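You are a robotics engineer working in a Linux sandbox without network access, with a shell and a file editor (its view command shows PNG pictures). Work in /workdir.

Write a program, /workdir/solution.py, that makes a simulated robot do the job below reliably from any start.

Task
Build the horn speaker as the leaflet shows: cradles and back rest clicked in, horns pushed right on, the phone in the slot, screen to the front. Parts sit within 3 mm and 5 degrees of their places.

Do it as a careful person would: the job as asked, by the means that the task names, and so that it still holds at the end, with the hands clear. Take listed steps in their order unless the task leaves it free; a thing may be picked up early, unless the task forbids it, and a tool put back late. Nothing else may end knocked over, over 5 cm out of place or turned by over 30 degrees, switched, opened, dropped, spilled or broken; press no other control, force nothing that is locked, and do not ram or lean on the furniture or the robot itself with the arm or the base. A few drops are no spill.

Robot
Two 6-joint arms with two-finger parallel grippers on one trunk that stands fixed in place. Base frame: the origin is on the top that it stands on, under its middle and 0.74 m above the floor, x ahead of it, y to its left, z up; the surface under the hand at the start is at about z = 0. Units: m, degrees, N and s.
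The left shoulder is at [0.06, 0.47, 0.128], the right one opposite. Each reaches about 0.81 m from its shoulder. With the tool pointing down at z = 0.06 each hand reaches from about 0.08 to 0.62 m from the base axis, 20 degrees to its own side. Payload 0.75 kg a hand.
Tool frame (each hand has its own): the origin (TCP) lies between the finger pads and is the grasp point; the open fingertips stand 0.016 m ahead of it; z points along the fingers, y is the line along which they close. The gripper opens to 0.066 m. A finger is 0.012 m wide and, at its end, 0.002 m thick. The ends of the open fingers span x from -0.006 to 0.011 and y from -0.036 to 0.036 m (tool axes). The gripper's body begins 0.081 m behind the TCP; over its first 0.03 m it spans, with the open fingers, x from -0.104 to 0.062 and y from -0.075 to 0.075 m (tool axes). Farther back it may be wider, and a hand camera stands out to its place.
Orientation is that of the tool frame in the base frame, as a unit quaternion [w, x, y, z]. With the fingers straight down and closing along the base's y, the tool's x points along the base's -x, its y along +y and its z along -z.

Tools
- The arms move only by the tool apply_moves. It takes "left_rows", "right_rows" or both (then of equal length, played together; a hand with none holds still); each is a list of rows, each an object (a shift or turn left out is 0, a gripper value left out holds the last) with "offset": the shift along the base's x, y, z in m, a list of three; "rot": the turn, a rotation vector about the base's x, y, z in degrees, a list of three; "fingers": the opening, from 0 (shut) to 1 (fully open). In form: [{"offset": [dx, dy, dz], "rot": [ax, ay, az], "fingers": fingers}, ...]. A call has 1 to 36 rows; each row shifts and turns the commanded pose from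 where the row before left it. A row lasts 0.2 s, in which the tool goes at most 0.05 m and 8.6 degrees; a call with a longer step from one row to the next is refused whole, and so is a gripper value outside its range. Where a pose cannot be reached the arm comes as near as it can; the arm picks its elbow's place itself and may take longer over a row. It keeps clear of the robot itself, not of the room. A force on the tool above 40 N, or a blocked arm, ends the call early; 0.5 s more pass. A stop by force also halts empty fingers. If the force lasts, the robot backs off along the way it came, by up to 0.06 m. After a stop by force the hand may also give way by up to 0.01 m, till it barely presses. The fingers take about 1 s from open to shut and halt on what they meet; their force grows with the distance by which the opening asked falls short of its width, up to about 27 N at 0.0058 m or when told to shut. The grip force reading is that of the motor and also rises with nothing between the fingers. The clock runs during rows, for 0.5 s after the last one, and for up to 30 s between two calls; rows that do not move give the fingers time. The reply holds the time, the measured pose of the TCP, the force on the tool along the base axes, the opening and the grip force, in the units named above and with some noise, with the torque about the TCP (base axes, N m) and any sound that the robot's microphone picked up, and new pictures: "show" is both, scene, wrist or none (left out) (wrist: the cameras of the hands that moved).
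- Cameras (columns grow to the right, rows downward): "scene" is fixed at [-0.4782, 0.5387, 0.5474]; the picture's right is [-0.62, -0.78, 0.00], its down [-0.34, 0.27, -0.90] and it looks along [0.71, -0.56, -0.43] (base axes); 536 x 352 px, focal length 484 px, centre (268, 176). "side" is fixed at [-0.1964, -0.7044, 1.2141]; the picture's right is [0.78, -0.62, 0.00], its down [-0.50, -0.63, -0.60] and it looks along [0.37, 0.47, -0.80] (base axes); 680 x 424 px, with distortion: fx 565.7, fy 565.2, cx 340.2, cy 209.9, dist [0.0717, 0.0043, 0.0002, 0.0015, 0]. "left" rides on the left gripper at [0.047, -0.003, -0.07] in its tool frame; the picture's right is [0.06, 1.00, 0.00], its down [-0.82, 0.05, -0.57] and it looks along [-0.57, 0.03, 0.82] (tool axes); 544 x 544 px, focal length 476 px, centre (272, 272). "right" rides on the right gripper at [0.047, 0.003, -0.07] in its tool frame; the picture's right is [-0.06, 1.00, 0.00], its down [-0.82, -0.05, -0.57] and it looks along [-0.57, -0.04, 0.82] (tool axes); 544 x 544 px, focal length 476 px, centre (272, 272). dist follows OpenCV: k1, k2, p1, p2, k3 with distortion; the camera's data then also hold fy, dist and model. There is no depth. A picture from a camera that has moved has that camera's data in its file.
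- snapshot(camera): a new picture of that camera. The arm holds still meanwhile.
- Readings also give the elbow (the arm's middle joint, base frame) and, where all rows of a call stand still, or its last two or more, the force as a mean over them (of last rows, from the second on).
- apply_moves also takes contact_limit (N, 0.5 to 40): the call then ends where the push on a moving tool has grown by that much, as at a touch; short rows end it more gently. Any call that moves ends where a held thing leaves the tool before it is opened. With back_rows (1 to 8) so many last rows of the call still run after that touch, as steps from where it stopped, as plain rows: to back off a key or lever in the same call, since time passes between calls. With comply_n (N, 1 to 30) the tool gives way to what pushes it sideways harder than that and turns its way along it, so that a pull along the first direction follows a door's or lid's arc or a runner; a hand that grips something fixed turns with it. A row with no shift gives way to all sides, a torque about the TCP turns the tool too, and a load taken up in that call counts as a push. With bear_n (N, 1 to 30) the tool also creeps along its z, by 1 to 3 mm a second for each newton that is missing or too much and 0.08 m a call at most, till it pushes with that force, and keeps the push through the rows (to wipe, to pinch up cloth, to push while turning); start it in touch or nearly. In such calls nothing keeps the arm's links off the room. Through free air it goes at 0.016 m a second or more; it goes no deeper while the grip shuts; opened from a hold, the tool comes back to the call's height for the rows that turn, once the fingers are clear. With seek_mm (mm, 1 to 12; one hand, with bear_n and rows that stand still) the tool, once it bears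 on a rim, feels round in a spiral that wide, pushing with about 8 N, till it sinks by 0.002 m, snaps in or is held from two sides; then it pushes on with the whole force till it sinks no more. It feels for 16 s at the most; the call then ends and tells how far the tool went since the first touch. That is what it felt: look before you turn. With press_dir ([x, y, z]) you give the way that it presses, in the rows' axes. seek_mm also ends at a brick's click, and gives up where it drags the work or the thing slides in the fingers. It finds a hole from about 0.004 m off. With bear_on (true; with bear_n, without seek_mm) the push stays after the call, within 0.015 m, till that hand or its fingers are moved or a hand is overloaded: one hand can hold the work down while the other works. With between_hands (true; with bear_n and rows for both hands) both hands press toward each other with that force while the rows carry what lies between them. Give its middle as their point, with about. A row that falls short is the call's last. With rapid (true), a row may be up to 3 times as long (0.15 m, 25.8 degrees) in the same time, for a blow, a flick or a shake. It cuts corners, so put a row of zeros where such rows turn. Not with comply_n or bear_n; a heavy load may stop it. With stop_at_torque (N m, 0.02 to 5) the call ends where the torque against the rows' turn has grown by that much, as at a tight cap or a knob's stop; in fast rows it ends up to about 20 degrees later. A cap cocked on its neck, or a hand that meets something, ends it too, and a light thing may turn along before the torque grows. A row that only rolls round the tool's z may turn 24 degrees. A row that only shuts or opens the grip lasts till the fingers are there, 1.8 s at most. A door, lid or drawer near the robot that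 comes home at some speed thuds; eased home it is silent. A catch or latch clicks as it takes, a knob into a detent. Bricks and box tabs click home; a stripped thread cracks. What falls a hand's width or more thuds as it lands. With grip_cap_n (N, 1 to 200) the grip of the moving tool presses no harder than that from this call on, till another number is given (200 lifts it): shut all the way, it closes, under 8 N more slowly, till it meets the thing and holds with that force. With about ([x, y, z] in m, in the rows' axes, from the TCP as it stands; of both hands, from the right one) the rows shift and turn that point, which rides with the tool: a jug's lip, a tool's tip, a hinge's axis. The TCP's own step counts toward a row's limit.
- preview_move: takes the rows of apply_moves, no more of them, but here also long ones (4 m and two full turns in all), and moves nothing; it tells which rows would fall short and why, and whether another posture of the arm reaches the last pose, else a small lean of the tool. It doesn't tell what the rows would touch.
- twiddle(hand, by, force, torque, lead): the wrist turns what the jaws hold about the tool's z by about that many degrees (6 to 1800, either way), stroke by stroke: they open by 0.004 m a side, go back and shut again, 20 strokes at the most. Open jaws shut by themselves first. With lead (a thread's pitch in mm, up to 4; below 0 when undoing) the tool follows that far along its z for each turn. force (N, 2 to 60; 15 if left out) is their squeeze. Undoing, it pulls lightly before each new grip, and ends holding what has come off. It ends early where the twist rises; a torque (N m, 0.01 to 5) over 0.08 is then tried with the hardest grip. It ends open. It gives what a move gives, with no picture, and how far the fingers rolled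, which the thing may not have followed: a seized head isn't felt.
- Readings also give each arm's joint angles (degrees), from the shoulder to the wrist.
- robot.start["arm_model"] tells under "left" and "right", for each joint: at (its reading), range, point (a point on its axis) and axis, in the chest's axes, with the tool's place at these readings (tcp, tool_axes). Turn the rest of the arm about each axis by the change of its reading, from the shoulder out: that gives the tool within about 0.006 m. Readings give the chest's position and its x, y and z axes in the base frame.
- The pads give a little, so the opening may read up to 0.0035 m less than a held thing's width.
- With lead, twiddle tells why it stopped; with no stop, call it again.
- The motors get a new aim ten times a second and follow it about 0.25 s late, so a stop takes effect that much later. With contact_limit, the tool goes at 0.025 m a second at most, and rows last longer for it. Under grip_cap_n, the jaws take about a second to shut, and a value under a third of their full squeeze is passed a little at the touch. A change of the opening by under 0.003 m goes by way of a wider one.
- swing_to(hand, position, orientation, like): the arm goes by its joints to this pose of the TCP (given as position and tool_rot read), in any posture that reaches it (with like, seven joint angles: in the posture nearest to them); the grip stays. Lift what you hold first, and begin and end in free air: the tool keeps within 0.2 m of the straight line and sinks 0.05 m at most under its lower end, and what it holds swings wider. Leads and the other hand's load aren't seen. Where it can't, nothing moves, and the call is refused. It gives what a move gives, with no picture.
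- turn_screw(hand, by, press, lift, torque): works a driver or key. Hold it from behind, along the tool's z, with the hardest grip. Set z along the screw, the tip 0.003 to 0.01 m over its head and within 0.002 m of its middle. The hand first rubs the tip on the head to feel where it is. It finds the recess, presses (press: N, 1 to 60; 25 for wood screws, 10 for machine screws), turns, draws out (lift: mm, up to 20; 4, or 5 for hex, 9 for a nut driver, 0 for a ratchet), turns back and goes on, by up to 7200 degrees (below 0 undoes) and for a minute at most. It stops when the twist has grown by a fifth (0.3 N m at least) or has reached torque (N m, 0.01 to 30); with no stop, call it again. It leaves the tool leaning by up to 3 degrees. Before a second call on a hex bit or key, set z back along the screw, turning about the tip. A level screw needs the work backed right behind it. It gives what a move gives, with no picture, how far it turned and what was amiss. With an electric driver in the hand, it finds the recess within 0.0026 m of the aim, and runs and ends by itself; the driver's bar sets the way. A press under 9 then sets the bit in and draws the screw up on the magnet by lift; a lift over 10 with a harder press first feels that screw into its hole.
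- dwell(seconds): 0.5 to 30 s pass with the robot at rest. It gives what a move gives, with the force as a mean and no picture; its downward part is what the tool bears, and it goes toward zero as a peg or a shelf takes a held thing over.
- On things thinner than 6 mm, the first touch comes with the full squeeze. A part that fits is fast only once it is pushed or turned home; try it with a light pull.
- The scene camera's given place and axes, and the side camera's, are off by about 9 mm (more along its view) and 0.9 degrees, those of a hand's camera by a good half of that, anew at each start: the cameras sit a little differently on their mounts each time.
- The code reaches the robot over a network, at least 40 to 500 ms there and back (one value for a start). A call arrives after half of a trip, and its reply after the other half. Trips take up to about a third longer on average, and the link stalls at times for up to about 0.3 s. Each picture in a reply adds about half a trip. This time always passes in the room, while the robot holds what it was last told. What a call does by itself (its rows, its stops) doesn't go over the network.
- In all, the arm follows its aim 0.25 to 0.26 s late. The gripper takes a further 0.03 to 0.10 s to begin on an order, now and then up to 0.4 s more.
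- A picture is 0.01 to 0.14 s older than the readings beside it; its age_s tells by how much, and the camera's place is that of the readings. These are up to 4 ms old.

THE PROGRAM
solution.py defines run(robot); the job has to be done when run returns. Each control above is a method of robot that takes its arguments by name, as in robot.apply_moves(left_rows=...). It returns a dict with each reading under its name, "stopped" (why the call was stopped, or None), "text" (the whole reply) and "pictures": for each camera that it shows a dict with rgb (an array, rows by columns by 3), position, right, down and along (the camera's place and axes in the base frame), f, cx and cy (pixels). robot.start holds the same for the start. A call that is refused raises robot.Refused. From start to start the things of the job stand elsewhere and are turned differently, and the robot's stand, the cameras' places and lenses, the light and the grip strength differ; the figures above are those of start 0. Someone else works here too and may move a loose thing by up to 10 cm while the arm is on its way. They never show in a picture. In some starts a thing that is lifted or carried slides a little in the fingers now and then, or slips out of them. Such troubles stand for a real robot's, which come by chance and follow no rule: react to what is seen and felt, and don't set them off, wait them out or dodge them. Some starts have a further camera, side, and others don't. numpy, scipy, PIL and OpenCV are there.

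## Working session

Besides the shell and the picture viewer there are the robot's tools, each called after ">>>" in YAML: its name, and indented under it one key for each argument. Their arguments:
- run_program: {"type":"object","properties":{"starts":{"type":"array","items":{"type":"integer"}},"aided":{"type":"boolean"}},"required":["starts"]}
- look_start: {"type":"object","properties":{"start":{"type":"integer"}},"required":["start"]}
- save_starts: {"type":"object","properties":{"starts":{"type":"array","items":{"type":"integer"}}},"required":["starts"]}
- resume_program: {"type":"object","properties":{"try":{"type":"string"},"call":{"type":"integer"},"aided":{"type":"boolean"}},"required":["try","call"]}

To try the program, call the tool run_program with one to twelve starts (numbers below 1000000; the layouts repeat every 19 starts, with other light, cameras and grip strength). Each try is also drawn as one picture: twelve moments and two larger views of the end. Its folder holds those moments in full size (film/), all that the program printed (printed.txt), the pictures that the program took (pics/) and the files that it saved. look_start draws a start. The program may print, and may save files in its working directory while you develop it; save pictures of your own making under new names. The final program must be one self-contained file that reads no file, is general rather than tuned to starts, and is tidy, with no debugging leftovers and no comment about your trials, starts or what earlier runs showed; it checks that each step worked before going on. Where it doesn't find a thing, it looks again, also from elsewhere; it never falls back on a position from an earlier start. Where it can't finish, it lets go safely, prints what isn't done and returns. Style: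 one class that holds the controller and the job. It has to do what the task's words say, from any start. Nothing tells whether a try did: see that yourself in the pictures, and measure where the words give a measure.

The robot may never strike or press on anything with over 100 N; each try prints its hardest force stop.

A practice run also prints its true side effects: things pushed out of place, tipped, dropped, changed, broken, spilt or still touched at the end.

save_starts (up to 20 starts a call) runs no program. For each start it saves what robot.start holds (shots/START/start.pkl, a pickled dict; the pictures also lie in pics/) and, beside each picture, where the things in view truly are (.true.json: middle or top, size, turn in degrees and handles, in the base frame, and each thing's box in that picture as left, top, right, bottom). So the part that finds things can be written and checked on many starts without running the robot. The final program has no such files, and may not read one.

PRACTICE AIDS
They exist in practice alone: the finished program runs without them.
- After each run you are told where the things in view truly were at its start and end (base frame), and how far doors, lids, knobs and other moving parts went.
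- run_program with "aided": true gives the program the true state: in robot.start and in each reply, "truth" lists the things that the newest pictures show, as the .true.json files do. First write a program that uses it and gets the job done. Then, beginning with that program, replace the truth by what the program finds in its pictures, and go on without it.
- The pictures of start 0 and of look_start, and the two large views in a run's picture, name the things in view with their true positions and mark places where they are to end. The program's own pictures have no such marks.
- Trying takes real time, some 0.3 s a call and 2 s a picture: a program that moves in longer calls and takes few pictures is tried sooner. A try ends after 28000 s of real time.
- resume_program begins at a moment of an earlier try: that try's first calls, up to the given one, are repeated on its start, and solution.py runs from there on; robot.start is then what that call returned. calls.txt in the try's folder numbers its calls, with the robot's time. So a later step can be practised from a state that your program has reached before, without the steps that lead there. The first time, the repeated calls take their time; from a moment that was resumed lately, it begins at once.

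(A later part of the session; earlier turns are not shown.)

```bash
cd /workdir && cat src/g_handling.py
```

```text
    # ---------------------------------------------------------------------------- choosing a hold

    def strain(self, hand, tool):
        """How awkward a pose of the tool is for the arm; infinite where it can't be taken."""
        joints = self.solve(hand, tool) if tool[2, 2] < -0.3 else None
        if joints is None:
            return np.inf
        lean = np.arccos(np.clip(-tool[2, 2], -1, 1)) / RAD
        tight = np.minimum(joints - JOINT_LOW, JOINT_HIGH - joints)
        return (lean / 25) ** 2 + (np.clip(1 - tight / 25, 0, 1) ** 2).sum() * 3 + abs(joints[5]) / 200

    def holds(self, poses, grasps, hands=HANDS):
        """The ways in which the arms could hold a part at one of these poses, if there is room."""
        holds = [SimpleNamespace(hand=hand, pose=pose, grasp=grasp, opening=None,
                                 cost=grasp.cost + self.strain(hand, pose @ inverse(grasp.grip)))
                 for hand, pose, grasp in itertools.product(hands, poses, grasps)]
        return [hold for hold in holds if hold.cost < 15]

    def check_room(self, name, hold):
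        """Finds the opening with which the hand best fits round the part; the less room, the higher the cost."""
        if hold.opening is not None:
            return
        hand, width, tool = hold.hand, hold.grasp.width, hold.pose @ inverse(hold.grasp.grip)
        hold.opening, room, things = 0, 0, self.things([name])
        ways = [self.solve(hand, pose, slack=4) for pose in (tool, tool @ shift(z=-55), shift(z=LIFT) @ tool)]
        part = {} if hold.grasp is self.arms[hand].grasp else {name: (MODELS[KIND[name]], hold.pose)}
        shut = hand_solids(tool, width + 3)
        if all(way is not None for way in ways) and self.clearance(shut, part, 2) > 0.5:
            hold.cost += 2 * any((way < JOINT_LOW).any() or (way > JOINT_HIGH).any() for way in ways)
            most = self.clearance(shut, things, 8)
            for opening in np.minimum(width + np.array([20, 14, 8]), FULL_OPENING) if most > 1 else ():
                clear = self.clearance(self.arm_solids(hand, ways[0], opening, laden=False), things, 8)
                room, hold.opening = max((room, hold.opening), (min(clear, most, (opening - width) / 2), opening))
                if clear >= most:
                    break
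        hold.cost += max(6 - room, 0) / 1.5 if room > 1 else np.inf

    def best_hold(self, name, holds):
        """The hold that costs least with the room taken into account, or None if none has room."""
        best, least = None, np.inf
        for hold in sorted(holds, key=lambda hold: hold.cost):
            if hold.cost >= least:
                break
            self.check_room(name, hold)
            if hold.cost < least:
                best, least = hold, hold.cost
        return best

    def best_take(self, name):
        return self.best_hold(name, self.holds([self.at[name]], GRASPS[KIND[name]]))

    def meeting(self, name, take, put):
        """A pose in the air at which one hand can take a part over from the other, or None."""
        holds = sorted((take, put), key=lambda hold: hold.hand)
        left, right = (inverse(hold.grasp.grip) for hold in holds)
        if left[:3, 2] @ right[:3, 2] < -0.55:
            return None
        for backs in ((0, 0), (0, -25), (-25, 0)):
            hands = [hand_solids(shift(z=999) @ tool @ shift(z=back), min(hold.grasp.width + 16, FULL_OPENING))
                     for tool, back, hold in zip((left, right), backs, holds)]
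            if self.clearance(*hands, 8) < 7:
                return None
        wrists = carry(left, (0, 0, -150)) - carry(right, (0, 0, -150))
        level = np.eye(4)
        level[:3, :3] = Rotation.align_vectors(
            [DOWN, (0, 1, 0)], [left[:3, 2] + right[:3, 2], wrists / np.linalg.norm(wrists)], (20, 1))[0].as_matrix()
        for yaw in (0, 20, -20, 40, -40):
            pose = self.footing @ shift(190, 0, 260) @ turn(z=yaw) @ level @ shift(*-MODELS[KIND[name]].middle)
            tools = [(hand, pose @ tool @ shift(z=back))
                     for hand, tool in zip(HANDS, (left, right)) for back in (0, -55)]
            if all(self.strain(hand, tool) < 10 for hand, tool in tools) and all(
                    self.clearance(self.arm_solids(hand, self.solve(hand, tool), laden=False), self.things([name])) > 15
                    for hand, tool in tools):
                return pose
        return None

    def choose_route(self, name):
        """The best holds to take a part and to put it in its place, and where it changes hands, if it does."""
        grasps, hand = GRASPS[KIND[name]], self.holder(name)
        places = [self.at["base"] @ PLACES[name] @ alike for alike in ALIKE[KIND[name]]]
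        if hand:
            grasp = self.arms[hand].grasp
            takes = [SimpleNamespace(hand=hand, grasp=grasp, opening=0, cost=0)]
            puts = self.holds(places, [grasp], [hand]) + self.holds(places, grasps, [OTHER[hand]])
        else:
            takes, puts = self.holds([self.at[name]], grasps), self.holds(places, grasps)

        def cost(take, put):
            return take.cost / 2 + put.cost + HAND_OVER_COST * (take.hand != put.hand)

        routes = [(cost(take, put), take, put) for take, put in itertools.product(takes, puts)
                  if take.hand != put.hand or take.grasp is put.grasp]
        best, least = None, np.inf
        for bound, take, put in sorted(routes, key=lambda route: route[0])[:30000]:
            if bound >= least:
                break
            for hold in (take, put):
                if cost(take, put) < least:
                    self.check_room(name, hold)
            if cost(take, put) < least:
                meeting = None if take.hand == put.hand else self.meeting(name, take, put)
                if take.hand == put.hand or meeting is not None:
                    best, least = (take, put, meeting), cost(take, put)
        return best

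    # ---------------------------------------------------------------------- taking and letting go

    def reach_for(self, name, hold, doubt=RESTING):
        """Brings the open hand up to a part and measures the part from there."""
        hand = hold.hand
        self.travel(hand, self.reachable(hand, self.pose_of(name) @ inverse(hold.grasp.grip) @ shift(z=-55)),
                    fingers=FULL_OPENING)
        giver = [self.photograph(OTHER[hand])] if self.holder(name) else []
        return self.measure([self.look(hand), *giver], name, doubt=doubt)[name]

    def take_hold(self, name, hold):
        hand, width = hold.hand, hold.grasp.width
        pose = self.pose_of(name)
        tool = shift(z=-hold.grasp.deeper) @ pose @ inverse(hold.grasp.grip)
        self.grip(hand, hold.opening)
        self.settle(hand, tool @ shift(z=-35), within=1.5)
        for _ in range(3):
            if not self.glide(hand, tool, contact_limit=10):
                break
        else:
            raise RuntimeError(f"the {hand} hand met something on its way to the {name}")
        self.settle(hand, tool, within=1.2)
        self.grip(hand, 0)
        if not width - 4.5 < self.opening(hand) < width + 3:
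            self.grip(hand, hold.opening)
            raise RuntimeError(f"the fingers missed the {name}")
        self.at.pop(name, None)
        pinched = inverse(hold.grasp.grip) @ PINCH
        off = gap(PINCH, inverse(self.tool(hand)) @ pose @ pinched) * (1, 0, 1, 0, 1, 0)  # the fingers centre it
        self.arms[hand].part, self.arms[hand].grasp = name, new_grasp(nudged(PINCH, off) @ inverse(pinched), width)

    def pick(self, name, hold):
        """Makes sure that a part is still there, takes it and lifts it clear."""
        self.park(OTHER[hold.hand])
        found = self.reach_for(name, hold)
        self.note("pick", "%.2f" % found.share, found.count, gap(hold.pose, found.pose))
        in_holder = name in HOLDERS and sizes(gap(HOLDERS[name], hold.pose))[0] < 5
        poor = found.share < 0.8 and not in_holder and self.doubted != name
        self.doubted = name if poor else None
        if poor or not found.sure or max(sizes(gap(hold.pose, found.pose))) > 8:
            self.forget(name)
            raise RuntimeError(f"the {name} isn't where it was")
        self.take_hold(name, hold)
        if self.glide(hold.hand, shift(z=LIFT) @ self.tool(hold.hand)):
            raise RuntimeError(f"the {name} didn't come up freely")

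    def lose_track(self, hand):
        """Breaks off a step when the pictures don't show how a part is held; the second time it is laid down."""
        name, grasp = self.arms[hand].part, self.arms[hand].grasp
        if grasp.unclear:
            self.recover()
            self.set_down(hand)
        grasp.unclear = True
        raise RuntimeError(f"it can't be made out how the {name} sits in the fingers")

    def hand_over(self, name, put, meeting):
        """Passes a part to the other hand, which takes it as it has to be held at its place."""
        giver = OTHER[put.hand]
        self.park(put.hand)
        self.travel(giver, self.reachable(giver, meeting @ inverse(self.arms[giver].grasp.grip)))
        found = self.reach_for(name, put, spread(2, 2))
        self.note("meet", "%.2f" % found.share, found.count, gap(meeting, found.pose))
        if not found.sure:
            self.lose_track(giver)
        self.take_hold(name, SimpleNamespace(hand=put.hand, grasp=put.grasp, opening=put.grasp.width + 16))
        self.arms[giver].part = None
        self.grip(giver, self.arms[giver].grasp.width + 16)
        self.draw_back(giver)

    def open_hand(self, hand, opening):
        arm = self.arms[hand]
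        self.relax(hand)
        self.at[arm.part], arm.part = self.pose_of(arm.part), None
        self.grip(hand, opening)

    def draw_back(self, hand):
        self.glide(hand, self.tool(hand) @ shift(z=-55))

    def free_spot(self, hand):
        """The best hold for laying down what a hand holds: low, and well clear of the other things."""
        arm = self.arms[hand]
        name, shape, poses = arm.part, MODELS[KIND[arm.part]], []
        for stance, yaw, spot in itertools.product(stances(shape), range(0, 360, 45), FREE_SPOTS):
            pose = turn(z=yaw)
            pose[:3, :3] = pose[:3, :3] @ stance
            pose[:3, 3] = spot - np.r_[carry(pose, shape.middle)[:2], carry(pose, shape.corners)[:, 2].min() - 2]
            poses.append(pose)
        arm.grasp.cost = 0
        holds = self.holds(poses, [arm.grasp], [hand])
        others = [*self.things(["board"]).values(), (MODELS["work space"], np.eye(4))]
        for hold in holds:
            free = self.clearance({name: (shape, shift(z=4) @ hold.pose)}, self.things(), 6) > 5
            room = min(separation(shape, hold.pose, *other, 40) for other in others) if free else -np.inf
            middle = carry(hold.pose, shape.middle)
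            hold.cost += (middle[2] + 40 - room) / 10 + abs(middle[1] - 215 * SIDE[hand]) / 200
        return self.best_hold(name, holds)

    def set_down(self, hand):
        """Lays what a hand holds on a free spot."""
        arm, hold = self.arms[hand], self.free_spot(hand)
        name = arm.part
        if hold is None:
            raise RuntimeError(f"there is no room to lay the {name} down")
        self.note("set down", hold.pose[:3, 3], hold.pose[:3, 2], "%.1f" % hold.cost)
        self.park(OTHER[hand])
        self.travel(hand, self.reachable(hand, shift(z=LIFT) @ hold.pose @ inverse(arm.grasp.grip)))
        self.measure([self.photograph(hand)], name)
        self.bring(hand, shift(z=12) @ hold.pose)
        for _ in range(2):
            if not self.bring(hand, hold.pose, contact_limit=8):
                break
        self.open_hand(hand, hold.opening)
        self.draw_back(hand)
        self.forget(name)

    def lay_aside(self, name):
        """Moves a part that is awkward to get at, or to hold, to a free spot."""
        if not self.holder(name):
            if name not in self.at:
                self.hunt(name)
            take = self.best_take(name)
            if take is None:
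                self.forget(name)
                raise RuntimeError(f"the {name} can't be got hold of as it lies")
            self.pick(name, take)
        self.set_down(self.holder(name))
        self.hunt(name)

    # ----------------------------------------------------------------------------------- fitting

    def bring(self, hand, pose, pace=12.0, **options):
        """Moves the held part straight to a pose."""
        return self.glide(hand, pose @ inverse(self.arms[hand].grasp.grip), pace, **options)

    def present(self, hand, hover, place):
        """Holds a part ready near its place and measures how it sits in the fingers, from several sides."""
        arm, watcher = self.arms[hand], OTHER[hand]
        name, shape = arm.part, MODELS[KIND[arm.part]]
        distance, angle = sizes(gap(self.pose_of(name), hover))
        if distance > 30 or angle > 25:
            self.park(watcher)
            self.travel(hand, self.reachable(hand, shift(z=30) @ hover @ inverse(arm.grasp.grip)))
        self.bring(hand, hover)
        placing = self.solve(hand, place @ inverse(arm.grasp.grip), slack=8)
        avoid = [self.arm_solids(hand, placing)] if placing is not None else []
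        focus = carry(hover, shape.middle * (1, 1, 0.4))
        views = [self.look_at(watcher, focus, SIDE[hand] * yaw, 20, 210, avoid=avoid, subject=[name])
                 for yaw in ((90,) if KIND[name] == "horn" else (130, 50))]
        views = [view for view in views if view] + [self.photograph(hand)]
        g0 = arm.grasp.grip
        found = self.measure(views, name)[name]
        if not found.sure or found.share < 0.55:
            found = self.measure(views, name, wide=2.5)[name]
        self.note("present", "%.2f" % found.share, found.count, gap(g0, arm.grasp.grip), np.array([v.share for v in views]))
        if not found.sure:
            self.lose_track(hand)

    def glance(self, hand):
        """Measures the held part again with both cameras from where they are."""
        self.measure([self.look(OTHER[hand]), self.photograph(hand)], self.arms[hand].part)

    def plug(self, hand, place):
        """Puts a tab into its slot, one corner first, and presses it till it clicks. Tells if it did."""
        name, grip, clicks = self.arms[hand].part, self.arms[hand].grasp.grip, self.clicks
        axis, half = TABS[KIND[name]]

        def tilted(way):
            return place @ shift(*(half - 3) * way) @ shift(z=8) @ turn(*np.cross((0, 0, 7), way)) @ shift(*-half * way)

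        def trouble(way):
            tool = tilted(way) @ inverse(grip)
            room = self.clearance(hand_solids(shift(z=-3) @ tool, self.opening(hand)), self.things(), 12)
            return self.strain(hand, shift(z=15) @ tool) - room

        way = min((np.eye(3)[axis], -np.eye(3)[axis]), key=trouble)
        along, up = place[:3, :3] @ way, place[:3, 2]
        across = np.cross(up, along)
        corner = shift(*half * way)
        mouth = place @ corner @ shift(z=8)

        def tip():
            return (self.pose_of(name) @ corner)[:3, 3]

        def offset():
            return np.array([along, across, up]) @ (tip() - mouth[:3, 3])

        def sweep(reach):
            return [self.swing(hand, tip(), across * (side * reach - offset()[1])) for side in (1, -1, 0)]

        for height, pace in ((15, 12), (8, 3), (2, 3)):
            self.bring(hand, shift(*height * up) @ tilted(way), pace)
        self.note("above", offset())
        self.rub(hand, [self.swing(hand, tip(), (-3 - offset()[0]) * along - offset()[1] * across)], 1, rest=6)
        for reach in (2.5, 3, 4, 5):
            self.note("touch", offset(), self.force(hand))
            if offset()[2] < -1.5 or offset()[0] > -0.5:
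                break
            self.rub(hand, sweep(reach), 1 if offset()[2] < 1.5 else 2)
        if offset()[2] > -1.5:
            return False
        pushed = 0
        while offset()[0] < -0.4 and pushed < 6:
            push = self.flex(hand, tip(), 2 * along)
            self.rub(hand, [push / 2] + [push + change for change in sweep(1)], 1, pace=1.2)
            pushed += 2
            self.note("push", offset(), self.force(hand), gap(place, self.pose_of(name))[3:])
        part = self.pose_of(name) @ corner
        upright = nudged(part, np.r_[0, 0, 0, gap(part, mouth)[3:]]) @ inverse(grip @ corner)
        change = self.reachable(hand, upright) - self.joints(hand)
        self.rub(hand, [change * (i + 1) / 8 for i in range(8)] + [change + side for side in sweep(1)], 2, pace=1.2)
        self.note("upright", gap(place, self.pose_of(name)), self.force(hand), self.clicks)
        if gap(place, self.pose_of(name))[2] > 6 and self.clicks <= clicks:
            return False
        self.rub(hand, [self.flex(hand, tip(), -pushed * along)], 3, pace=4)
        for newtons in (6, 10, 15):
            if self.clicks <= clicks:
                self.rub(hand, [], newtons, rest=8)
                self.note("press", gap(place, self.pose_of(name)), self.force(hand), self.clicks)
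        if self.clicks <= clicks:
            self.glance(hand)
        return self.clicks > clicks or abs(gap(place, self.pose_of(name))[2]) < 1.2

    def lower(self, hand, place, depth, across):
        """Lowers a part into its place, feeling across where it catches. Tells if it got there."""
        name = self.arms[hand].part

        def offset():
            return self.pose_of(name)[:3, 3] - place[:3, 3]

        def sink(height, **options):
            aside = offset()[:2] * (np.abs(offset()[:2]) < 0.9)  # the arm can't correct less than this
            self.bring(hand, shift(*aside, height) @ place, **options)

        for above in (14, 8, 3):
            sink(depth + above, pace=4)
        self.note("above", gap(place, self.pose_of(name)))
        reaches = [4, 3, 2]
        for _ in range(16):
            before = offset()[2]
            sink(max(before - (7 if before > depth - 3 else 12), -1), pace=2, contact_limit=5)
            self.note("slide", gap(place, self.pose_of(name)), self.force(hand), bool(self.readings["stopped"]), self.clicks)
            if offset()[2] < 1 or before - offset()[2] < 1.5:
                self.glance(hand)
                self.note("glance", gap(place, self.pose_of(name)))
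                if offset()[2] < 1.8 or not reaches:
                    break
                if self.force(hand)[2] > 2 or self.readings["stopped"] or offset()[2] > depth - 3:
                    reach, point = reaches.pop(), self.pose_of(name)[:3, 3]
                    self.rub(hand, [self.swing(hand, point, across * (side * reach - across @ offset()))
                                    for side in (1, -1, 0)], 2)
                    self.note("feel", gap(place, self.pose_of(name)), self.force(hand), self.clicks)
        return offset()[2] < 2.5

    def slide_on(self, hand, place):
        """Slides a horn over the end of the duct, watching that the duct stays. Tells if it went on."""
        name, depth = self.arms[hand].part, DEPTHS["horn"]

        def seat():
            return self.place_for(name, place, "duct")

        def offset():
            return (inverse(seat()) @ self.pose_of(name))[:3, 3]

        for out in (10, 5, 3, 3):
            self.bring(hand, seat() @ shift(-depth - out), pace=3)
            self.note("before", gap(seat(), self.pose_of(name)))
            if out == 3 and np.abs(offset()[1:]).max() < 1.1:
                break
        start = seat()
        for goal, lag in ((depth - 4, 2.5), (depth - 12, 5), (9, 6), (0.5, 7)):
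            self.bring(hand, start @ shift(-goal), pace=2)
            self.glance(hand)
            self.note("on", goal, gap(seat(), self.pose_of(name)), self.at["duct"][:3, 3], self.force(hand), self.clicks)
            if -offset()[0] > goal + lag + max(0, (inverse(start) @ place)[0, 3]):
                break
        return -offset()[0] < 14

    def note(self, *words):
        print("  ", *words)
```

```bash
cd /workdir && cat src/h_job.py src/c_arm.py
```

```text
    # --------------------------------------------------------------------------------------- job

    def place_for(self, name, near, parent="base"):
        """Where a part belongs, as the base or the duct now stands, turned as like to a pose as it may be."""
        frame = self.at["base"]
        if parent == "duct":
            frame = self.pose_of("duct") @ inverse(inverse(frame) @ self.place_for("duct", self.pose_of("duct")))
        places = [frame @ PLACES[name] @ alike for alike in ALIKE[KIND[name]]]
        return min(places, key=lambda place: sizes(gap(place, near))[1])

    def error(self, name, parent="base"):
        """How far a part's middle is shifted, and the part turned, from its place."""
        pose, middle = self.pose_of(name), shift(*MODELS[KIND[name]].middle)
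        return gap(self.place_for(name, pose, parent) @ middle, pose @ middle)

    def is_on(self, name):
        """Whether a part sits on the speaker, if not yet exactly in its place."""
        if name not in self.at:
            return False
        error = self.error(name)
        slack = {"horn": 16, "duct": 7, "phone": 7}.get(KIND[name], 4)
        return abs(error[0]) < 5 and abs(error[1]) < slack and abs(error[2]) < 3.5 and sizes(error)[1] < 10

    def fetch(self, name):
        """Gets a part into a hand so that it can go into its place from there. Gives its hold at that place."""
        route = self.choose_route(name)
        if route is None:
            self.lay_aside(name)
            raise RuntimeError(f"the {name} had to be laid aside first")
        take, put, meeting = route
        self.note(name, take.hand, put.hand, "cost %.1f %.1f" % (take.cost, put.cost), *[x for h in (take, put) for x in (carry(inverse(h.grasp.grip), PINCH[:3, 3]), inverse(h.grasp.grip)[:3, 2], h.opening)])
        if not self.holder(name):
            self.pick(name, take)
        if meeting is not None:
            self.hand_over(name, put, meeting)
        return put

    def insert(self, name):
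        """Takes a part from wherever it is, puts it into its place and lets go of it."""
        put = self.fetch(name)
        hand, kind, grasp = put.hand, KIND[name], self.arms[put.hand].grasp
        way = put.pose[:3, 0] if kind == "horn" else DOWN
        hover = shift(*(-12 if kind == "phone" else 0, 0, 10) - way * (DEPTHS[kind] + 16)) @ put.pose
        grasp.cost += 2.5  # a grasp that fails again and again is given up for another
        self.present(hand, hover, put.pose)
        place = self.place_for(name, put.pose, "duct" if kind == "phone" else "base")
        hold = self.best_hold(name, self.holds([place], [grasp], [hand]))
        if hold is None:
            raise RuntimeError(f"the {name} has slid too far in the fingers")
        if kind in TABS:
            went_in = self.plug(hand, place)
        elif kind == "horn":
            went_in = self.slide_on(hand, place)
        else:
            went_in = self.lower(hand, place, DEPTHS[kind], place[:3, 1 if kind == "duct" else 0])
        if not went_in:
            self.relax(hand)
            out = way @ (self.pose_of(name) - hover)[:3, 3]
            self.bring(hand, shift(*-way * out) @ self.pose_of(name), pace=4)
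            raise RuntimeError(f"the {name} didn't go into its place")
        self.open_hand(hand, hold.opening)
        self.draw_back(hand)

    def mount(self, name):
        """Sees to it that a part sits on the speaker."""
        if name not in self.at and not self.holder(name):
            self.hunt(name)
        if not self.is_on(name):
            self.insert(name)
            found = self.measure([self.look(hand) for hand in HANDS], name)[name]
            self.note("result", "%.2f" % found.share, self.error(name), "t %.0f" % self.readings["time_s"], "clicks", self.clicks)
            if not found.sure:
                self.forget(name)
            if not self.is_on(name):
                raise RuntimeError(f"the {name} doesn't sit in its place")
        self.placed.append(name)

    def outward(self, hand, parent="base"):
        """How far the horn on a hand's side is from being right on."""
        return SIDE[hand] * self.error(hand + " horn", parent)[1]

    def horns_home(self, within):
        offsets = [self.outward(hand, parent) for hand in HANDS for parent in ("base", "duct")]
        return np.abs([*offsets, self.error("duct")[1]]).max() < within

    def press_horns(self):
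        """Takes a horn in each hand and pushes both right on at once, with the duct in the middle."""
        for hand in HANDS:
            self.park(hand)
        for hand in HANDS:
            name = hand + " horn"
            upright = inverse(self.at["base"] @ PLACES[name]) @ self.place_for(name, self.at[name])
            grasp = new_grasp(PINCH @ inverse(shift(25, 0, 6) @ pointing(0, 28)) @ upright, 50)
            hold = SimpleNamespace(hand=hand, grasp=grasp, opening=FULL_OPENING)
            self.reach_for(name, hold, PLAY["horn"])
            self.take_hold(name, hold)
        beyond = dict.fromkeys(HANDS, 0.0)
        for attempt in range(7):
            self.measure([self.photograph(hand) for hand in HANDS])
            self.note("press", np.array([self.outward(h) for h in HANDS]), self.error("duct")[:3], *(self.force(h) for h in HANDS), self.clicks)
            if self.horns_home(0.9) or attempt == 6:
                break
            for hand in sorted(HANDS, key=self.outward, reverse=True):
                if abs(self.outward(hand)) > 0.5 or self.outward(hand, "duct") > 0.9:
                    lag = max(self.outward(hand), self.outward(hand, "duct"))
                    beyond[hand] = np.clip(beyond[hand] + 0.6 * lag * (attempt > 0), -2, 4)
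                    place = self.place_for(hand + " horn", self.pose_of(hand + " horn"))
                    self.bring(hand, place @ shift(beyond[hand]), pace=2)
                    self.arms[hand].in_step[:] = False
        for hand in HANDS:
            self.open_hand(hand, FULL_OPENING)
        for hand in HANDS:
            self.draw_back(hand)

    def unlatched(self):
        return sum(KIND[name] in TABS for name in self.placed) - self.clicks

    def click_home(self, name, hands):
        """Presses on the duct or the back rest with a fingertip, to latch tabs that a nudge has unlatched.

        The tool leans so that the finger can leave by shutting; the arm would drag the work sideways.
        """
        spot, headings = ((-18, 0, 91), [0]) if name == "duct" else ((35, 0, 139), [90, -90])
        spot = shift(*carry(self.at["base"], spot) + self.error(name)[:3])
        tools = [spot @ pointing(heading, 40) @ turn(z=90 * side) @ shift(-5.3, 6.5 * side, -16)
                 for heading, side in itertools.product(headings, BOTH)]
        tools = [tool for tool in tools if self.clearance(hand_solids(shift(z=8) @ tool, 10), self.things(), 3) > 2]
        choices = [(self.strain(hand, tool) + self.strain(hand, shift(z=25) @ tool) + 3 * rank, hand, tool)
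                   for rank, hand in enumerate(hands) for tool in tools]
        if not choices:
            raise RuntimeError(f"there is no room to press on the {name}")
        _, hand, tool = min(choices, key=lambda choice: choice[0])
        self.park(OTHER[hand])
        self.travel(hand, self.reachable(hand, shift(z=25) @ tool), fingers=10)
        for newtons in (5, 7, 10):
            for height in (14, 8, 3):
                self.glide(hand, shift(z=height) @ tool, pace=4, fingers=10)
            for push in (2, newtons / 2 + 1, newtons):
                self.rub(hand, [], push, rest=8)
                self.note("click", hand, name, push, gap(tool, self.tool(hand))[:3], self.force(hand), self.clicks)
                if self.unlatched() <= 0:
                    break
            held = self.unlatched() <= 0
            self.grip(hand, 0)
            self.note("shut", gap(tool, self.tool(hand))[:3], self.force(hand), self.clicks)
            self.glide(hand, shift(z=10) @ self.tool(hand), pace=8)
            self.note("off", self.clicks)
            if self.unlatched() <= 0 or not held:
                break
        self.glide(hand, shift(z=25) @ tool)

    def inspect(self):
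        """Measures the speaker from all sides, and strikes off the parts that are no longer on it."""
        views = []
        for hand in HANDS:
            self.park(OTHER[hand])
            views += [self.look_at(hand, (0, 0, 65), -SIDE[hand] * yaw, 20, 220, subject=self.placed)
                      for yaw in (130, 50)]
        views = [view for view in views if view]
        for name, found in self.measure(views).items():
            if name in self.placed and not found.sure:
                self.placed.remove(name)
                if self.measure(views, name, doubt=spread(3, 3))[name].sure:
                    self.placed.append(name)
                else:
                    self.forget(name)
        if "phone" in self.placed and self.phone_marks(views, self.at["phone"]) < -1.5:
            self.at["phone"] = self.judge(views, [colour_map(view, self.scene(view)) for view in views], "phone",
                                          [self.at["phone"]]).pose
        self.placed = [name for name in self.placed if self.is_on(name)]
        self.note("inspect", self.clicks, *("\n      %s %s" % (n, self.error(n)) for n in self.placed))

    def make_fast(self):
        """Pushes the horns right on and latches the tabs again, where that is needed."""
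        self.inspect()
        if not {"duct", "left horn", "right horn"} <= set(self.placed):
            return
        for within in (2.2, 2.2) if "phone" in self.placed else (1.5, 1.9, 2.2):
            if not self.horns_home(within):
                self.press_horns()
                self.inspect()
        for attempt in range(8):
            if self.unlatched() > 0:
                name = "back rest" if attempt % 2 and "back rest" in self.placed else "duct"
                self.click_home(name, HANDS[::1 if attempt % 4 < 2 else -1])

    def faults(self):
        """What isn't done, in words."""
        faults = [f"the {name} isn't mounted" for name in PLACES if name not in self.placed]
        faults += [f"the {name} isn't quite in its place" for name in self.placed
                   if (np.array(sizes(self.error(name))) > (2.7, 4.5)).any()]
        return faults + ["a tab isn't clicked in"] * (self.unlatched() > 0)

    def recover(self):
        """Gets empty hands out of the work after a mishap."""
        for hand, arm in self.arms.items():
            if arm.part in self.placed:
                self.open_hand(hand, FULL_OPENING)
            obstacles = {**self.things(), **self.arm_solids(OTHER[hand])}
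            if not arm.part and self.clearance(self.arm_solids(hand), obstacles) < 15:
                self.draw_back(hand)

    def persist(self, step, *arguments, attempts=3):
        for attempt in range(attempts):
            try:
                if attempt:
                    self.recover()
                return step(*arguments)
            except RuntimeError as trouble:
                if attempt == attempts - 1:
                    raise
                print(f"Trying again: {trouble}.")

    def hemmed_in(self, name):
        """Whether a part will be much harder to get at once the parts before it are mounted."""
        now, at = self.best_take(name), self.at
        earlier = itertools.takewhile(lambda each: each != name, PLACES)
        self.at = {**at, **{each: at["base"] @ PLACES[each] for each in earlier}}
        later, self.at = self.best_take(name), at
        return now is not None and (later is None or later.cost > now.cost + 2)

    def build(self):
        self.persist(self.take_stock)
        for name in PLACES:
            if self.hemmed_in(name):
                self.persist(self.lay_aside, name, attempts=6)
        for _ in range(3):
            for name in PLACES:
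                if name not in self.placed:
                    self.persist(self.mount, name, attempts=10)
                if name in ("right horn", "phone"):
                    self.persist(self.make_fast)
            self.persist(self.inspect)
            if not self.faults():
                break

    def finish(self, hand):
        """Leaves a hand empty and clear of the work."""
        if self.arms[hand].part:
            self.set_down(hand)
        self.park(hand)

    def work(self):
        for step, *arguments in ((self.build,), *((self.persist, self.finish, hand) for hand in HANDS)):
            try:
                step(*arguments)
            except RuntimeError as trouble:
                print(f"Giving up: {trouble}.")
        faults = self.faults()
        print("Not done: " + "; ".join(faults) + "." if faults else "The horn speaker is built.")


def run(robot):
    SpeakerBuilder(robot).work()
# ----------------------------------------------------------------------------------------- arms

# Joints: waist, upper arm from upright, bend of the elbow, forearm roll, wrist pitch, wrist roll.
JOINT_LOW = np.array([-170, -88, 14, -130, 12, -170.0])
JOINT_HIGH = np.array([170, 79, 160, 130, 122, 170.0])
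DEAD_BAND = np.array([0.27, 0.6, 0.5, 0.1, 0.15, 0.3])  # how far a joint trails its aim
STIFFNESS = np.array([100, 200, 180, 50, 70, 15]) * 1000 * RAD  # N mm a degree
FULL_OPENING = 66.0

# What an arm may be off by: joint zeros, sag of the joints, place of the hand, place of the shoulder.
ERROR_SPREAD = np.concatenate([np.full(6, 2.0), (0, 0.2, 0.4, 1, 1.5, 0.2), spread(2, 0.6), spread(8, 1.0)]) + 1e-3
ERROR_DRIFT = np.concatenate([np.zeros(18), spread((0.2, 0.2, 0), (0, 0, 0.02))])  # the board may slide


def arm_chain(arm, joints):
    """The tool's pose as the motors would tell it, the upper arm's and forearm's, and the joints' axes."""
    waist = shift(*arm.shoulder) @ turn(z=joints[0])
    upper = waist @ turn(y=joints[1] - 90)
    fore = upper @ shift(arm.lengths[0]) @ turn(y=joints[2])
    rolled = fore @ shift(arm.lengths[1]) @ turn(x=joints[3])
    tool = rolled @ turn(y=joints[4] + 90) @ turn(z=joints[5]) @ shift(z=arm.lengths[2])
    return SimpleNamespace(
        tool=tool, upper=upper, fore=fore,
        pivots=np.array([frame[:3, 3] for frame in (waist, waist, fore, rolled, rolled, rolled)]),
        axes=np.array([waist[:3, 2], waist[:3, 1], waist[:3, 1], fore[:3, 0], rolled[:3, 1], tool[:3, 2]]))


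def arm_joints(arm, tool):
    """The joint angles, elbow up, that bring the tool to a pose in the robot's frame, or nearest to it."""
    upper, fore, hand = arm.lengths
    wrist = tool[:3, 3] - hand * tool[:3, 2] - arm.shoulder
    reach = np.linalg.norm(wrist)
    bend = np.arccos(np.clip((reach ** 2 - upper ** 2 - fore ** 2) / (2 * upper * fore), -1, 1))
    lift = np.arccos(wrist[2] / reach) - np.arctan2(fore * np.sin(bend), upper + fore * np.cos(bend))
    waist = np.arctan2(wrist[1], wrist[0])
    rest = (turn(z=waist / RAD) @ turn(y=(lift + bend) / RAD - 90))[:3, :3].T @ tool[:3, :3]
    wrist_angles = (np.arctan2(rest[1, 2], -rest[2, 2]), np.arccos(np.clip(rest[0, 2], -1, 1)),
                    np.arctan2(rest[0, 1], -rest[0, 0]))
    return np.array([waist, lift, bend, *wrist_angles]) / RAD


def jacobian(chain, point):
    """Shift and turn of a point of the hand for a degree of each joint."""
    return np.vstack([np.cross(chain.axes, point - chain.pivots).T * RAD, chain.axes.T])


def error_rates(chain, point):
    """Shift and turn of a point of the hand for a unit of each of the arm's errors."""
    joints = jacobian(chain, point)
    weights = ((carry(chain.upper, (150, 0, 0)), 8, 2), (carry(chain.fore, (150, 0, 0)), 8, 3),
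               (carry(chain.tool, (0, 0, -120)), 9, 6))
    load = sum(-newtons * jacobian(chain, place)[2] / RAD / 1000 * (np.arange(6) < bearers)
               for place, newtons, bearers in weights)
    rigid = []
    for axes, pivot in ((chain.tool[:3, :3], chain.tool[:3, 3]), (np.eye(3), chain.pivots[0])):
        rigid.append(np.block([[axes, np.cross(axes.T, point - pivot).T * RAD], [np.zeros((3, 3)), axes]]))
    return np.hstack([joints, joints * load, *rigid])
```

```bash
cd /workdir && cat src/a_geometry.py
```

```text
"""Builds the horn speaker: cradles, duct, horns, back rest and phone, in the leaflet's order.

Every part has a simple solid model. Fitting the models' edges to the hand cameras' pictures tells
where the cameras and the parts truly are, and from that each arm's errors are learnt on the way.
One hand holds a part while the other one watches it go in.

Lengths are in mm and angles in degrees. Poses are 4 x 4 matrices in the frame of the parts board:
its origin lies on the table under the middle of the speaker's base, x points to the back, z up.
"""
import itertools
from types import SimpleNamespace

import cv2
import numpy as np
from scipy.spatial import ConvexHull
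from scipy.spatial.transform import Rotation

RAD = np.pi / 180
HANDS = ("left", "right")
OTHER = {"left": "right", "right": "left"}
SIDE = {"left": 1, "right": -1}
DOWN = np.array([0.0, 0.0, -1.0])


# ---------------------------------------------------------------------------------------- poses

def shift(x=0.0, y=0.0, z=0.0):
    pose = np.eye(4)
    pose[:3, 3] = x, y, z
    return pose


def turn(x=0.0, y=0.0, z=0.0):
    """The pose turned by the rotation vector (x, y, z)."""
    pose = np.eye(4)
    pose[:3, :3] = cv2.Rodrigues(np.array([x, y, z], float) * RAD)[0]
    return pose


def inverse(pose):
    back = np.eye(4)
    back[:3, :3] = pose[:3, :3].T
    back[:3, 3] = -pose[:3, 3] @ pose[:3, :3]
    return back


def carry(pose, points):
    return np.asarray(points) @ pose[:3, :3].T + pose[:3, 3]


def gap(start, end):
    """Shift and rotation vector, along the outer axes, that lead from one pose to another."""
    spin = Rotation.from_matrix(end[:3, :3] @ start[:3, :3].T).as_rotvec(degrees=True)
    return np.concatenate([end[:3, 3] - start[:3, 3], spin])


def nudged(pose, step):
    """The pose after a step as gap() gives it."""
    moved = turn(*step[3:]) @ pose
    moved[:3, 3] = pose[:3, 3] + step[:3]
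    return moved


def sizes(step):
    return np.linalg.norm(step[:3]), np.linalg.norm(step[3:])


def spread(distance, angle):
    """Standard deviations of a pose."""
    return np.concatenate([np.broadcast_to(distance, 3), np.broadcast_to(angle, 3)]).astype(float)


def pointing(yaw, lean=0.0):
    """A tool that points down, leans the way its camera looks and has that camera look towards yaw."""
    return turn(z=yaw) @ turn(y=180 - lean)


# --------------------------------------------------------------------------------------- models

COLOURS = {  # logarithms of brightness, red over green and green over blue, facing up, against the board's
    "table": (-0.6, -0.14, -0.25), "board": (0, 0, 0), "wood": (0.43, 0, 0.1), "rim": (-0.2, 0.04, 0.01),
    "hole": (-0.9, 0.04, 0), "dark": (-0.17, -0.15, -0.19), "black": (-0.55, -0.14, -0.17),
    "orange": (0.14, 0.35, 0.34), "grey": (0.48, -0.14, -0.14), "teal": (0.12, -0.92, -0.17),
    "screen": (-0.1, -0.08, -0.17), "paper": (0.8, -0.14, -0.14), "robot": (-0.5, -0.13, -0.15),
}
STUFF = {name: index for index, name in enumerate(COLOURS)}
TONES = np.array(list(COLOURS.values()), np.float32)
TO_TONE = np.array([(1 / 3, 1, 0), (1 / 3, -1, 1), (1 / 3, 0, -1)], np.float32)  # from logarithms of red, green, blue


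def box(x0, x1, y0, y1, z0, z1):
    return np.array(list(itertools.product((x0, x1), (y0, y1), (z0, z1))), float)


def prism(outline, axis, low, high):
    return np.array([np.insert(np.array(point, float), axis, level)
                     for point in outline for level in (low, high)])


def rounded(a0, a1, b0, b1, radius):
    arc = np.linspace(0, np.pi / 2, 4)
    return [(a + sa * radius * (np.cos(t) - 1), b + sb * radius * (np.sin(t) - 1))
            for a, sa in ((a0, -1), (a1, 1)) for b, sb in ((b0, -1), (b1, 1)) for t in arc]


def disc(radius, x=0.0):
    return [(x + radius * np.cos(t), radius * np.sin(t)) for t in np.arange(8) * np.pi / 4]


def socket(x, y, outer, inner, top):
    """Four walls on the board round a rectangular hole."""
    walls = []
    for s in (-1, 1):
        walls.append(box(x + s * inner[0], x + s * outer[0], y - outer[1], y + outer[1], 9, top))
        walls.append(box(x - inner[0], x + inner[0], y + s * inner[1], y + s * outer[1], 9, top))
    return walls


def convex(stuff, corners):
    """A convex piece: its planes and their stuff, its edges, and points all over its faces."""
    hull = ConvexHull(corners)
    _, first, plane_of = np.unique(hull.equations.round(3), axis=0, return_index=True, return_inverse=True)
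    planes, plane_of = hull.equations[first], plane_of.ravel()
    stuffs = np.full(len(planes), STUFF[stuff])
    if stuff == "wood":  # plywood is darker on its cut edges
        stuffs[np.abs(planes[:, np.ptp(corners, axis=0).argmin()]) < 0.9] = STUFF["rim"]
    edges = [corners[np.delete(triangle, k)]
             for i, triangle in enumerate(hull.simplices) for k, j in enumerate(hull.neighbors[i])
             if j > i and hull.equations[i, :3] @ hull.equations[j, :3] < 0.9995]
    triangles = corners[hull.simplices]
    areas = np.linalg.norm(np.cross(*(triangles[:, 1:] - triangles[:, :1]).transpose(1, 0, 2)), axis=1) / 2
    random = np.random.default_rng(0)
    chosen = random.choice(len(areas), int(hull.area / 10) + 1, p=areas / areas.sum())
    dots = np.einsum("ni,nij->nj", random.dirichlet((1, 1, 1), len(chosen)), triangles[chosen])
    return SimpleNamespace(corners=corners, planes=planes, stuffs=stuffs, edges=edges,
                           skin=np.c_[dots, planes[plane_of[chosen], :3], stuffs[plane_of[chosen]]])


def model(**pieces):
    """A solid made of convex pieces, given as lists of corner sets by the name of their stuff."""
    solids = [convex(stuff, corners) for stuff, corner_sets in pieces.items() for corners in corner_sets]
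    points, ways = [], []
    for a, b in (edge for solid in solids for edge in solid.edges):
        length = np.linalg.norm(b - a)
        count = max(1, round(length / (2 if length < 160 else 6)))
        points.append(a + np.outer((np.arange(count) + 0.5) / count, b - a))
        ways.append(np.tile((b - a) / length, (count, 1)))
    points = np.vstack(points)
    corners = np.vstack([solid.corners for solid in solids])
    outline = np.vstack([corners, points])
    skin = np.vstack([solid.skin for solid in solids])
    for solid in solids:
        skin = skin[((skin[:, :3] + 0.01 * skin[:, 3:6]) @ solid.planes[:, :3].T + solid.planes[:, 3]).max(1) > 0]
    return SimpleNamespace(
        solids=solids, points=points, ways=np.vstack(ways), corners=corners,
        outline=outline[np.unique((outline // 4).astype(int), axis=0, return_index=True)[1]],
        skin=np.random.default_rng(0).permutation(skin)[:600].astype(np.float32),
        lows=np.array([solid.corners.min(0) for solid in solids]),
        highs=np.array([solid.corners.max(0) for solid in solids]),
        middle=(corners.min(0) + corners.max(0)) / 2)


def finger(side):
    """A finger in the tool's frame, with the gripper shut."""
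    blade = [(x, y, 16) for x in (0.3, 10.3) for y in (0, 1.5)]
    blade += [(-23.8, 6.6, -50), (-23.8, 21.5, -50), (19.4, 4.1, -30), (19.4, 21.5, -30), (19.4, 7, -50)]
    root = prism([(19, -30), (29, -40), (29, -52), (18, -81), (-15, -81), (-23.8, -50)], 1, 7, 22)
    return model(robot=[np.array(blade) * (1, side, 1), root * (1, side, 1)])


BOTH = (-1, 1)
MODELS = {
    "board": model(
        board=[box(-80, 150, -350, 350, 0, 9)],
        dark=[box(a * 58.5, a * 28, b * 75.4, b * 83.5, 9, 15) for a in BOTH for b in BOTH]
        + [box(a * 58.5, a * 50.4, b * 53, b * 75.4, 9, 15) for a in BOTH for b in BOTH]
        + [box(15, 31, b * 255, b * 295, 9, 28) for b in BOTH]
        + socket(103, -190, (35, 9), (20.8, 3.9), 18) + socket(103, -245, (35, 9), (20.8, 3.9), 18)
        + socket(123, -65, (13, 37), (4.8, 29.8), 31) + socket(127, 70, (10, 28), (4, 22.8), 43)),
    "base": model(
        wood=[prism(rounded(-50, 50, -75, 75, 6), 2, 9, 21)],
        hole=[box(31.75, 38.25, -15.25, 15.25, 20, 21.02)]
        + [box(-20.25, 20.25, b * 39.75, b * 46.25, 20, 21.02) for b in BOTH]),
    "cradle": model(
        wood=[box(-22.5, 22.5, -3, 3, 8, 34)]
        + [prism([(a * 38, 8), (a * 38, 60), (a * 26.2, 60), (a * 22.5, 55.3), (a * 22.5, 8)], 1, -3, 3)
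           for a in BOTH],
        rim=[box(-20, 20, -3, 3, 0, 8)]),
    "duct": model(
        grey=[np.vstack([box(-22, 22, -75, 75, -22, 22), box(-20.4, 20.4, -78, 78, -20.4, 20.4)])],
        dark=[box(-26, 26, b * 35.5, b * 39, -26, 26) for b in BOTH]
        + [box(-19.5, 19.5, b * 77, b * 78.02, -19.5, 19.5) for b in BOTH],
        black=[box(-5, 5, -30, 30, 21, 22.02)]),
    "horn": model(
        orange=[box(10.6, 44.5, -25, 25, -25, 25),
                np.vstack([box(10.6, 10.6, -25, 25, -25, 25), box(-44.5, -44.5, -44, 44, -44, 44)])],
        hole=[box(43.5, 44.52, -22.5, 22.5, -22.5, 22.5), box(-44.52, -44, -42, 42, -42, 42)]),
    "rest": model(
        wood=[prism(rounded(-22, 22, 100, 126, 5) + [(-22, 8), (22, 8)], 0, -3, 3)],
        rim=[box(-3, 3, -15, 15, 0, 8)],
        dark=[box(-29, -3, -14.8, 14.8, 101.7, 114)]),
    "phone": model(
        teal=[prism(rounded(-29, 29, 0, 124, 7), 0, -4, 4)],
        screen=[prism(rounded(-27, 27, 2, 122, 5), 0, -4.05, -3)]),
    "leaflet": model(paper=[prism([(-96, 0), (-96, 2), (94, 265), (96, 264), (-94, 0)], 1, -210, 210)]),
    "work space": model(paper=[box(-55, 55, -205, 205, 9, 100)]),
    "hand": model(robot=[
        box(-24, 24, -78, 78, -116, -78), box(-36, 26, -30, 30, -230, -116), box(24, 62, -14, 14, -100, -72),
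        prism([(-30, -160), (-30, -127), (-103, -93), (-118, -125), (-75, -165)], 1, -26, 26)]),
    "finger+": finger(1),
    "finger-": finger(-1),
    "link": model(robot=[box(-25, 310, -30, 30, -25, 25)]),
    "stand": model(robot=[
        prism(disc(48), 2, 0, 75), np.vstack([prism(disc(26), 2, 75, 76), prism(disc(26, -150), 2, 600, 601)])]
        + [prism(disc(radius), 2, 0, top) + (60, b * 470, 0) for b in BOTH for radius, top in ((105, 20), (65, 150))]),
}

KIND = {"board": "board", "base": "base", "leaflet": "leaflet", "stand": "stand", "duct": "duct",
        "left cradle": "cradle", "right cradle": "cradle", "left horn": "horn", "right horn": "horn",
        "back rest": "rest", "phone": "phone"}

HOLDERS = {  # where the board holds a part ready
    "left cradle": shift(103, -190, 10), "right cradle": shift(103, -245, 10),
    "left horn": shift(-9.6, 275, 53), "right horn": shift(-9.6, -275, 53),
    "back rest": shift(127.3, 70, 9) @ turn(y=-1.5), "phone": shift(123, -65, 9),
}

PLACES = {  # where the parts belong on the base, in the leaflet's order
    "left cradle": shift(0, 43, 13), "right cradle": shift(0, -43, 13), "duct": shift(0, 0, 69),
    "left horn": shift(0, 90.75, 69) @ turn(z=-90), "right horn": shift(0, -90.75, 69) @ turn(z=90),
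    "back rest": shift(35, 0, 13), "phone": shift(0, 0, 50),
}

ALIKE = {  # turns that leave a part as it is
    "cradle": [turn(), turn(z=180)], "duct": [turn(), turn(z=180)], "rest": [turn()], "phone": [turn()],
    "horn": [turn(x=angle) for angle in (0, 90, 180, -90)],
}

HALF_TURNS = [turn(), turn(x=180), turn(y=180), turn(z=180)]
FLIPS = {  # turns after which a part looks much as before
    "duct": [turn(y=angle) for angle in (0, 90, 180, -90)], "horn": [turn()],
    **{kind: [shift(z=z) @ half @ shift(z=-z) for half in HALF_TURNS[:count]]
       for kind, z, count in (("cradle", 34, 2), ("rest", 67, 4), ("phone", 62, 4))},
}

PLAY = {  # how far a part of the speaker may shift unseen
    "base": spread((0.3, 0.3, 0.02), (0.02, 0.02, 0.2)), "cradle": spread((0.3, 1.5, 0.3), (3, 0.3, 0.3)),
    "duct": spread((0.5, 2.5, 0.5), (1, 1, 0.5)), "horn": spread((0.7, 2.5, 1), (2, 1, 1)),
    "rest": spread((2, 0.3, 0.3), (0.3, 2, 0.3)), "phone": spread((1.5, 2, 0.5), (1.5, 1.5, 1)),
}

RESTING = spread((2, 2, 0.4), (0.6, 0.6, 2))  # how far a part that lies or stands somewhere may be off

DEPTHS = {"cradle": 8, "rest": 8, "duct": 30, "horn": 31.75, "phone": 41}  # how far a part slides into its place
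TABS = {"cradle": (0, 20), "rest": (1, 15)}  # the axis along which a tab runs, and half its length

# The phone's lens and earpiece: where they are, how far along the phone their ground lies, darker or lighter.
PHONE_MARKS = (((4.1, 0, 112), 7, -1), ((-4.1, 0, 117.6), 2.7, 1))

FREE_SPOTS = [(x, b * y, 9 * (x > -80)) for x in (-130, -20, 40, 100) for y in (170, 215, 270) for b in BOTH]

PINCH = shift(5.3, 0, 13)  # where the fingertips bear, in the tool's frame
HAND_OVER_COST = 4
SLIDE = 20  # how far a part may slide down in the fingers unnoticed
LIFT = 65  # how far a part is lifted before it is carried off


def new_grasp(grip, width, cost=0.0, deeper=0.0):
    """A way to hold a part; grip is its pose in the tool's frame, and the hand aims that much deeper."""
    return SimpleNamespace(grip=grip, width=width, cost=cost, deeper=deeper, unclear=False)


def pinches(points, axis, width, cost, plate=None):
    """Grasps from all sides at these points of a part, closing along an axis.

    For a plate, given by its thin axis and half its thickness, there are shallow ones too, for when it lies flat.
    """
    grasps = []
    for point, angle, side in itertools.product(points, range(0, 360, 10), BOTH):
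        across = side * np.eye(3)[axis]
        along = turn(*across * angle)[:3, :3] @ np.roll(across, 1)
        pinch = shift(*point)
        pinch[:3, :3] = np.array([np.cross(across, along), across, along]).T
        grasps.append(new_grasp(PINCH @ inverse(pinch), width, cost))
        if plate and abs(along[plate[0]]) > 0.6:
            thin, half = plate
            pinch[thin, 3] -= np.sign(along[thin]) * (np.abs(pinch[thin, :3]) @ (5, 0, 3) - half + 2)
            grasps.append(new_grasp(PINCH @ inverse(pinch), width, cost + 2.5, deeper=1.5))
    return grasps


GRASPS = {
    "cradle": pinches([(0, 0, 17)], 1, 6, 0) + pinches([(a * 12, 0, 19) for a in BOTH], 1, 6, 1.5)
    + pinches([(a * 30.2, 0, 48) for a in BOTH], 0, 15.5, 3, plate=(1, 3))
    + pinches([(a * 10, 0, 17) for a in (-1, 0, 1)], 2, 34, 2, plate=(1, 3)),
    "duct": pinches([(0, 0, -2)], 0, 44, 0) + pinches([(0, b * 15, -2) for b in BOTH], 0, 44, 0.7)
    + [grasp for axis in (0, 2) for grasp in pinches([(0, b * 57, 0) for b in BOTH], axis, 44, 2.5)],
    "horn": pinches([(26, 0, 0)], 1, 50, 0) + pinches([(26, 0, 0)], 2, 50, 0),
    "rest": pinches([(0, 0, 60), (0, 0, 121)], 0, 6, 2.5)
    + [grasp for z in (26, 40, 52, 65, 80, 95, 112)
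       for grasp in pinches([(0, 0, z)], 1, 44, abs(z - 65) / 30, plate=(0, 3))],
    "phone": pinches([(0, 0, 98)], 0, 8, 0) + pinches([(0, 0, 55)], 0, 8, 2)
    + [grasp for z in (22, 40, 62, 85, 105)
       for grasp in pinches([(0, 0, z)], 1, 58, 1 + abs(z - 62) / 30, plate=(0, 4))],
}


def hand_solids(tool, opening):
    """The models and poses of a hand."""
    return {"hand": (MODELS["hand"], tool), "finger+": (MODELS["finger+"], tool @ shift(y=opening / 2)),
            "finger-": (MODELS["finger-"], tool @ shift(y=-opening / 2))}


def separation(first, first_pose, second, second_pose, limit):
    """About how far apart two solids are, up to limit; below zero where they overlap."""
    least = limit
    into_first = inverse(first_pose) @ second_pose
    for solid, other, pose in ((first, second, into_first), (second, first, inverse(into_first))):
        corners = carry(pose, other.corners)
        near = np.flatnonzero(((solid.lows - limit < corners.max(0)) & (solid.highs + limit > corners.min(0))).all(1))
        if not len(near):
            return limit
        points = carry(pose, other.outline)
        for i in near:
            close = points[((points > solid.lows[i] - limit) & (points < solid.highs[i] + limit)).all(1)]
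            if len(close):
                planes = solid.solids[i].planes
                least = min(least, (close @ planes[:, :3].T + planes[:, 3]).max(1).min())
    return least
```

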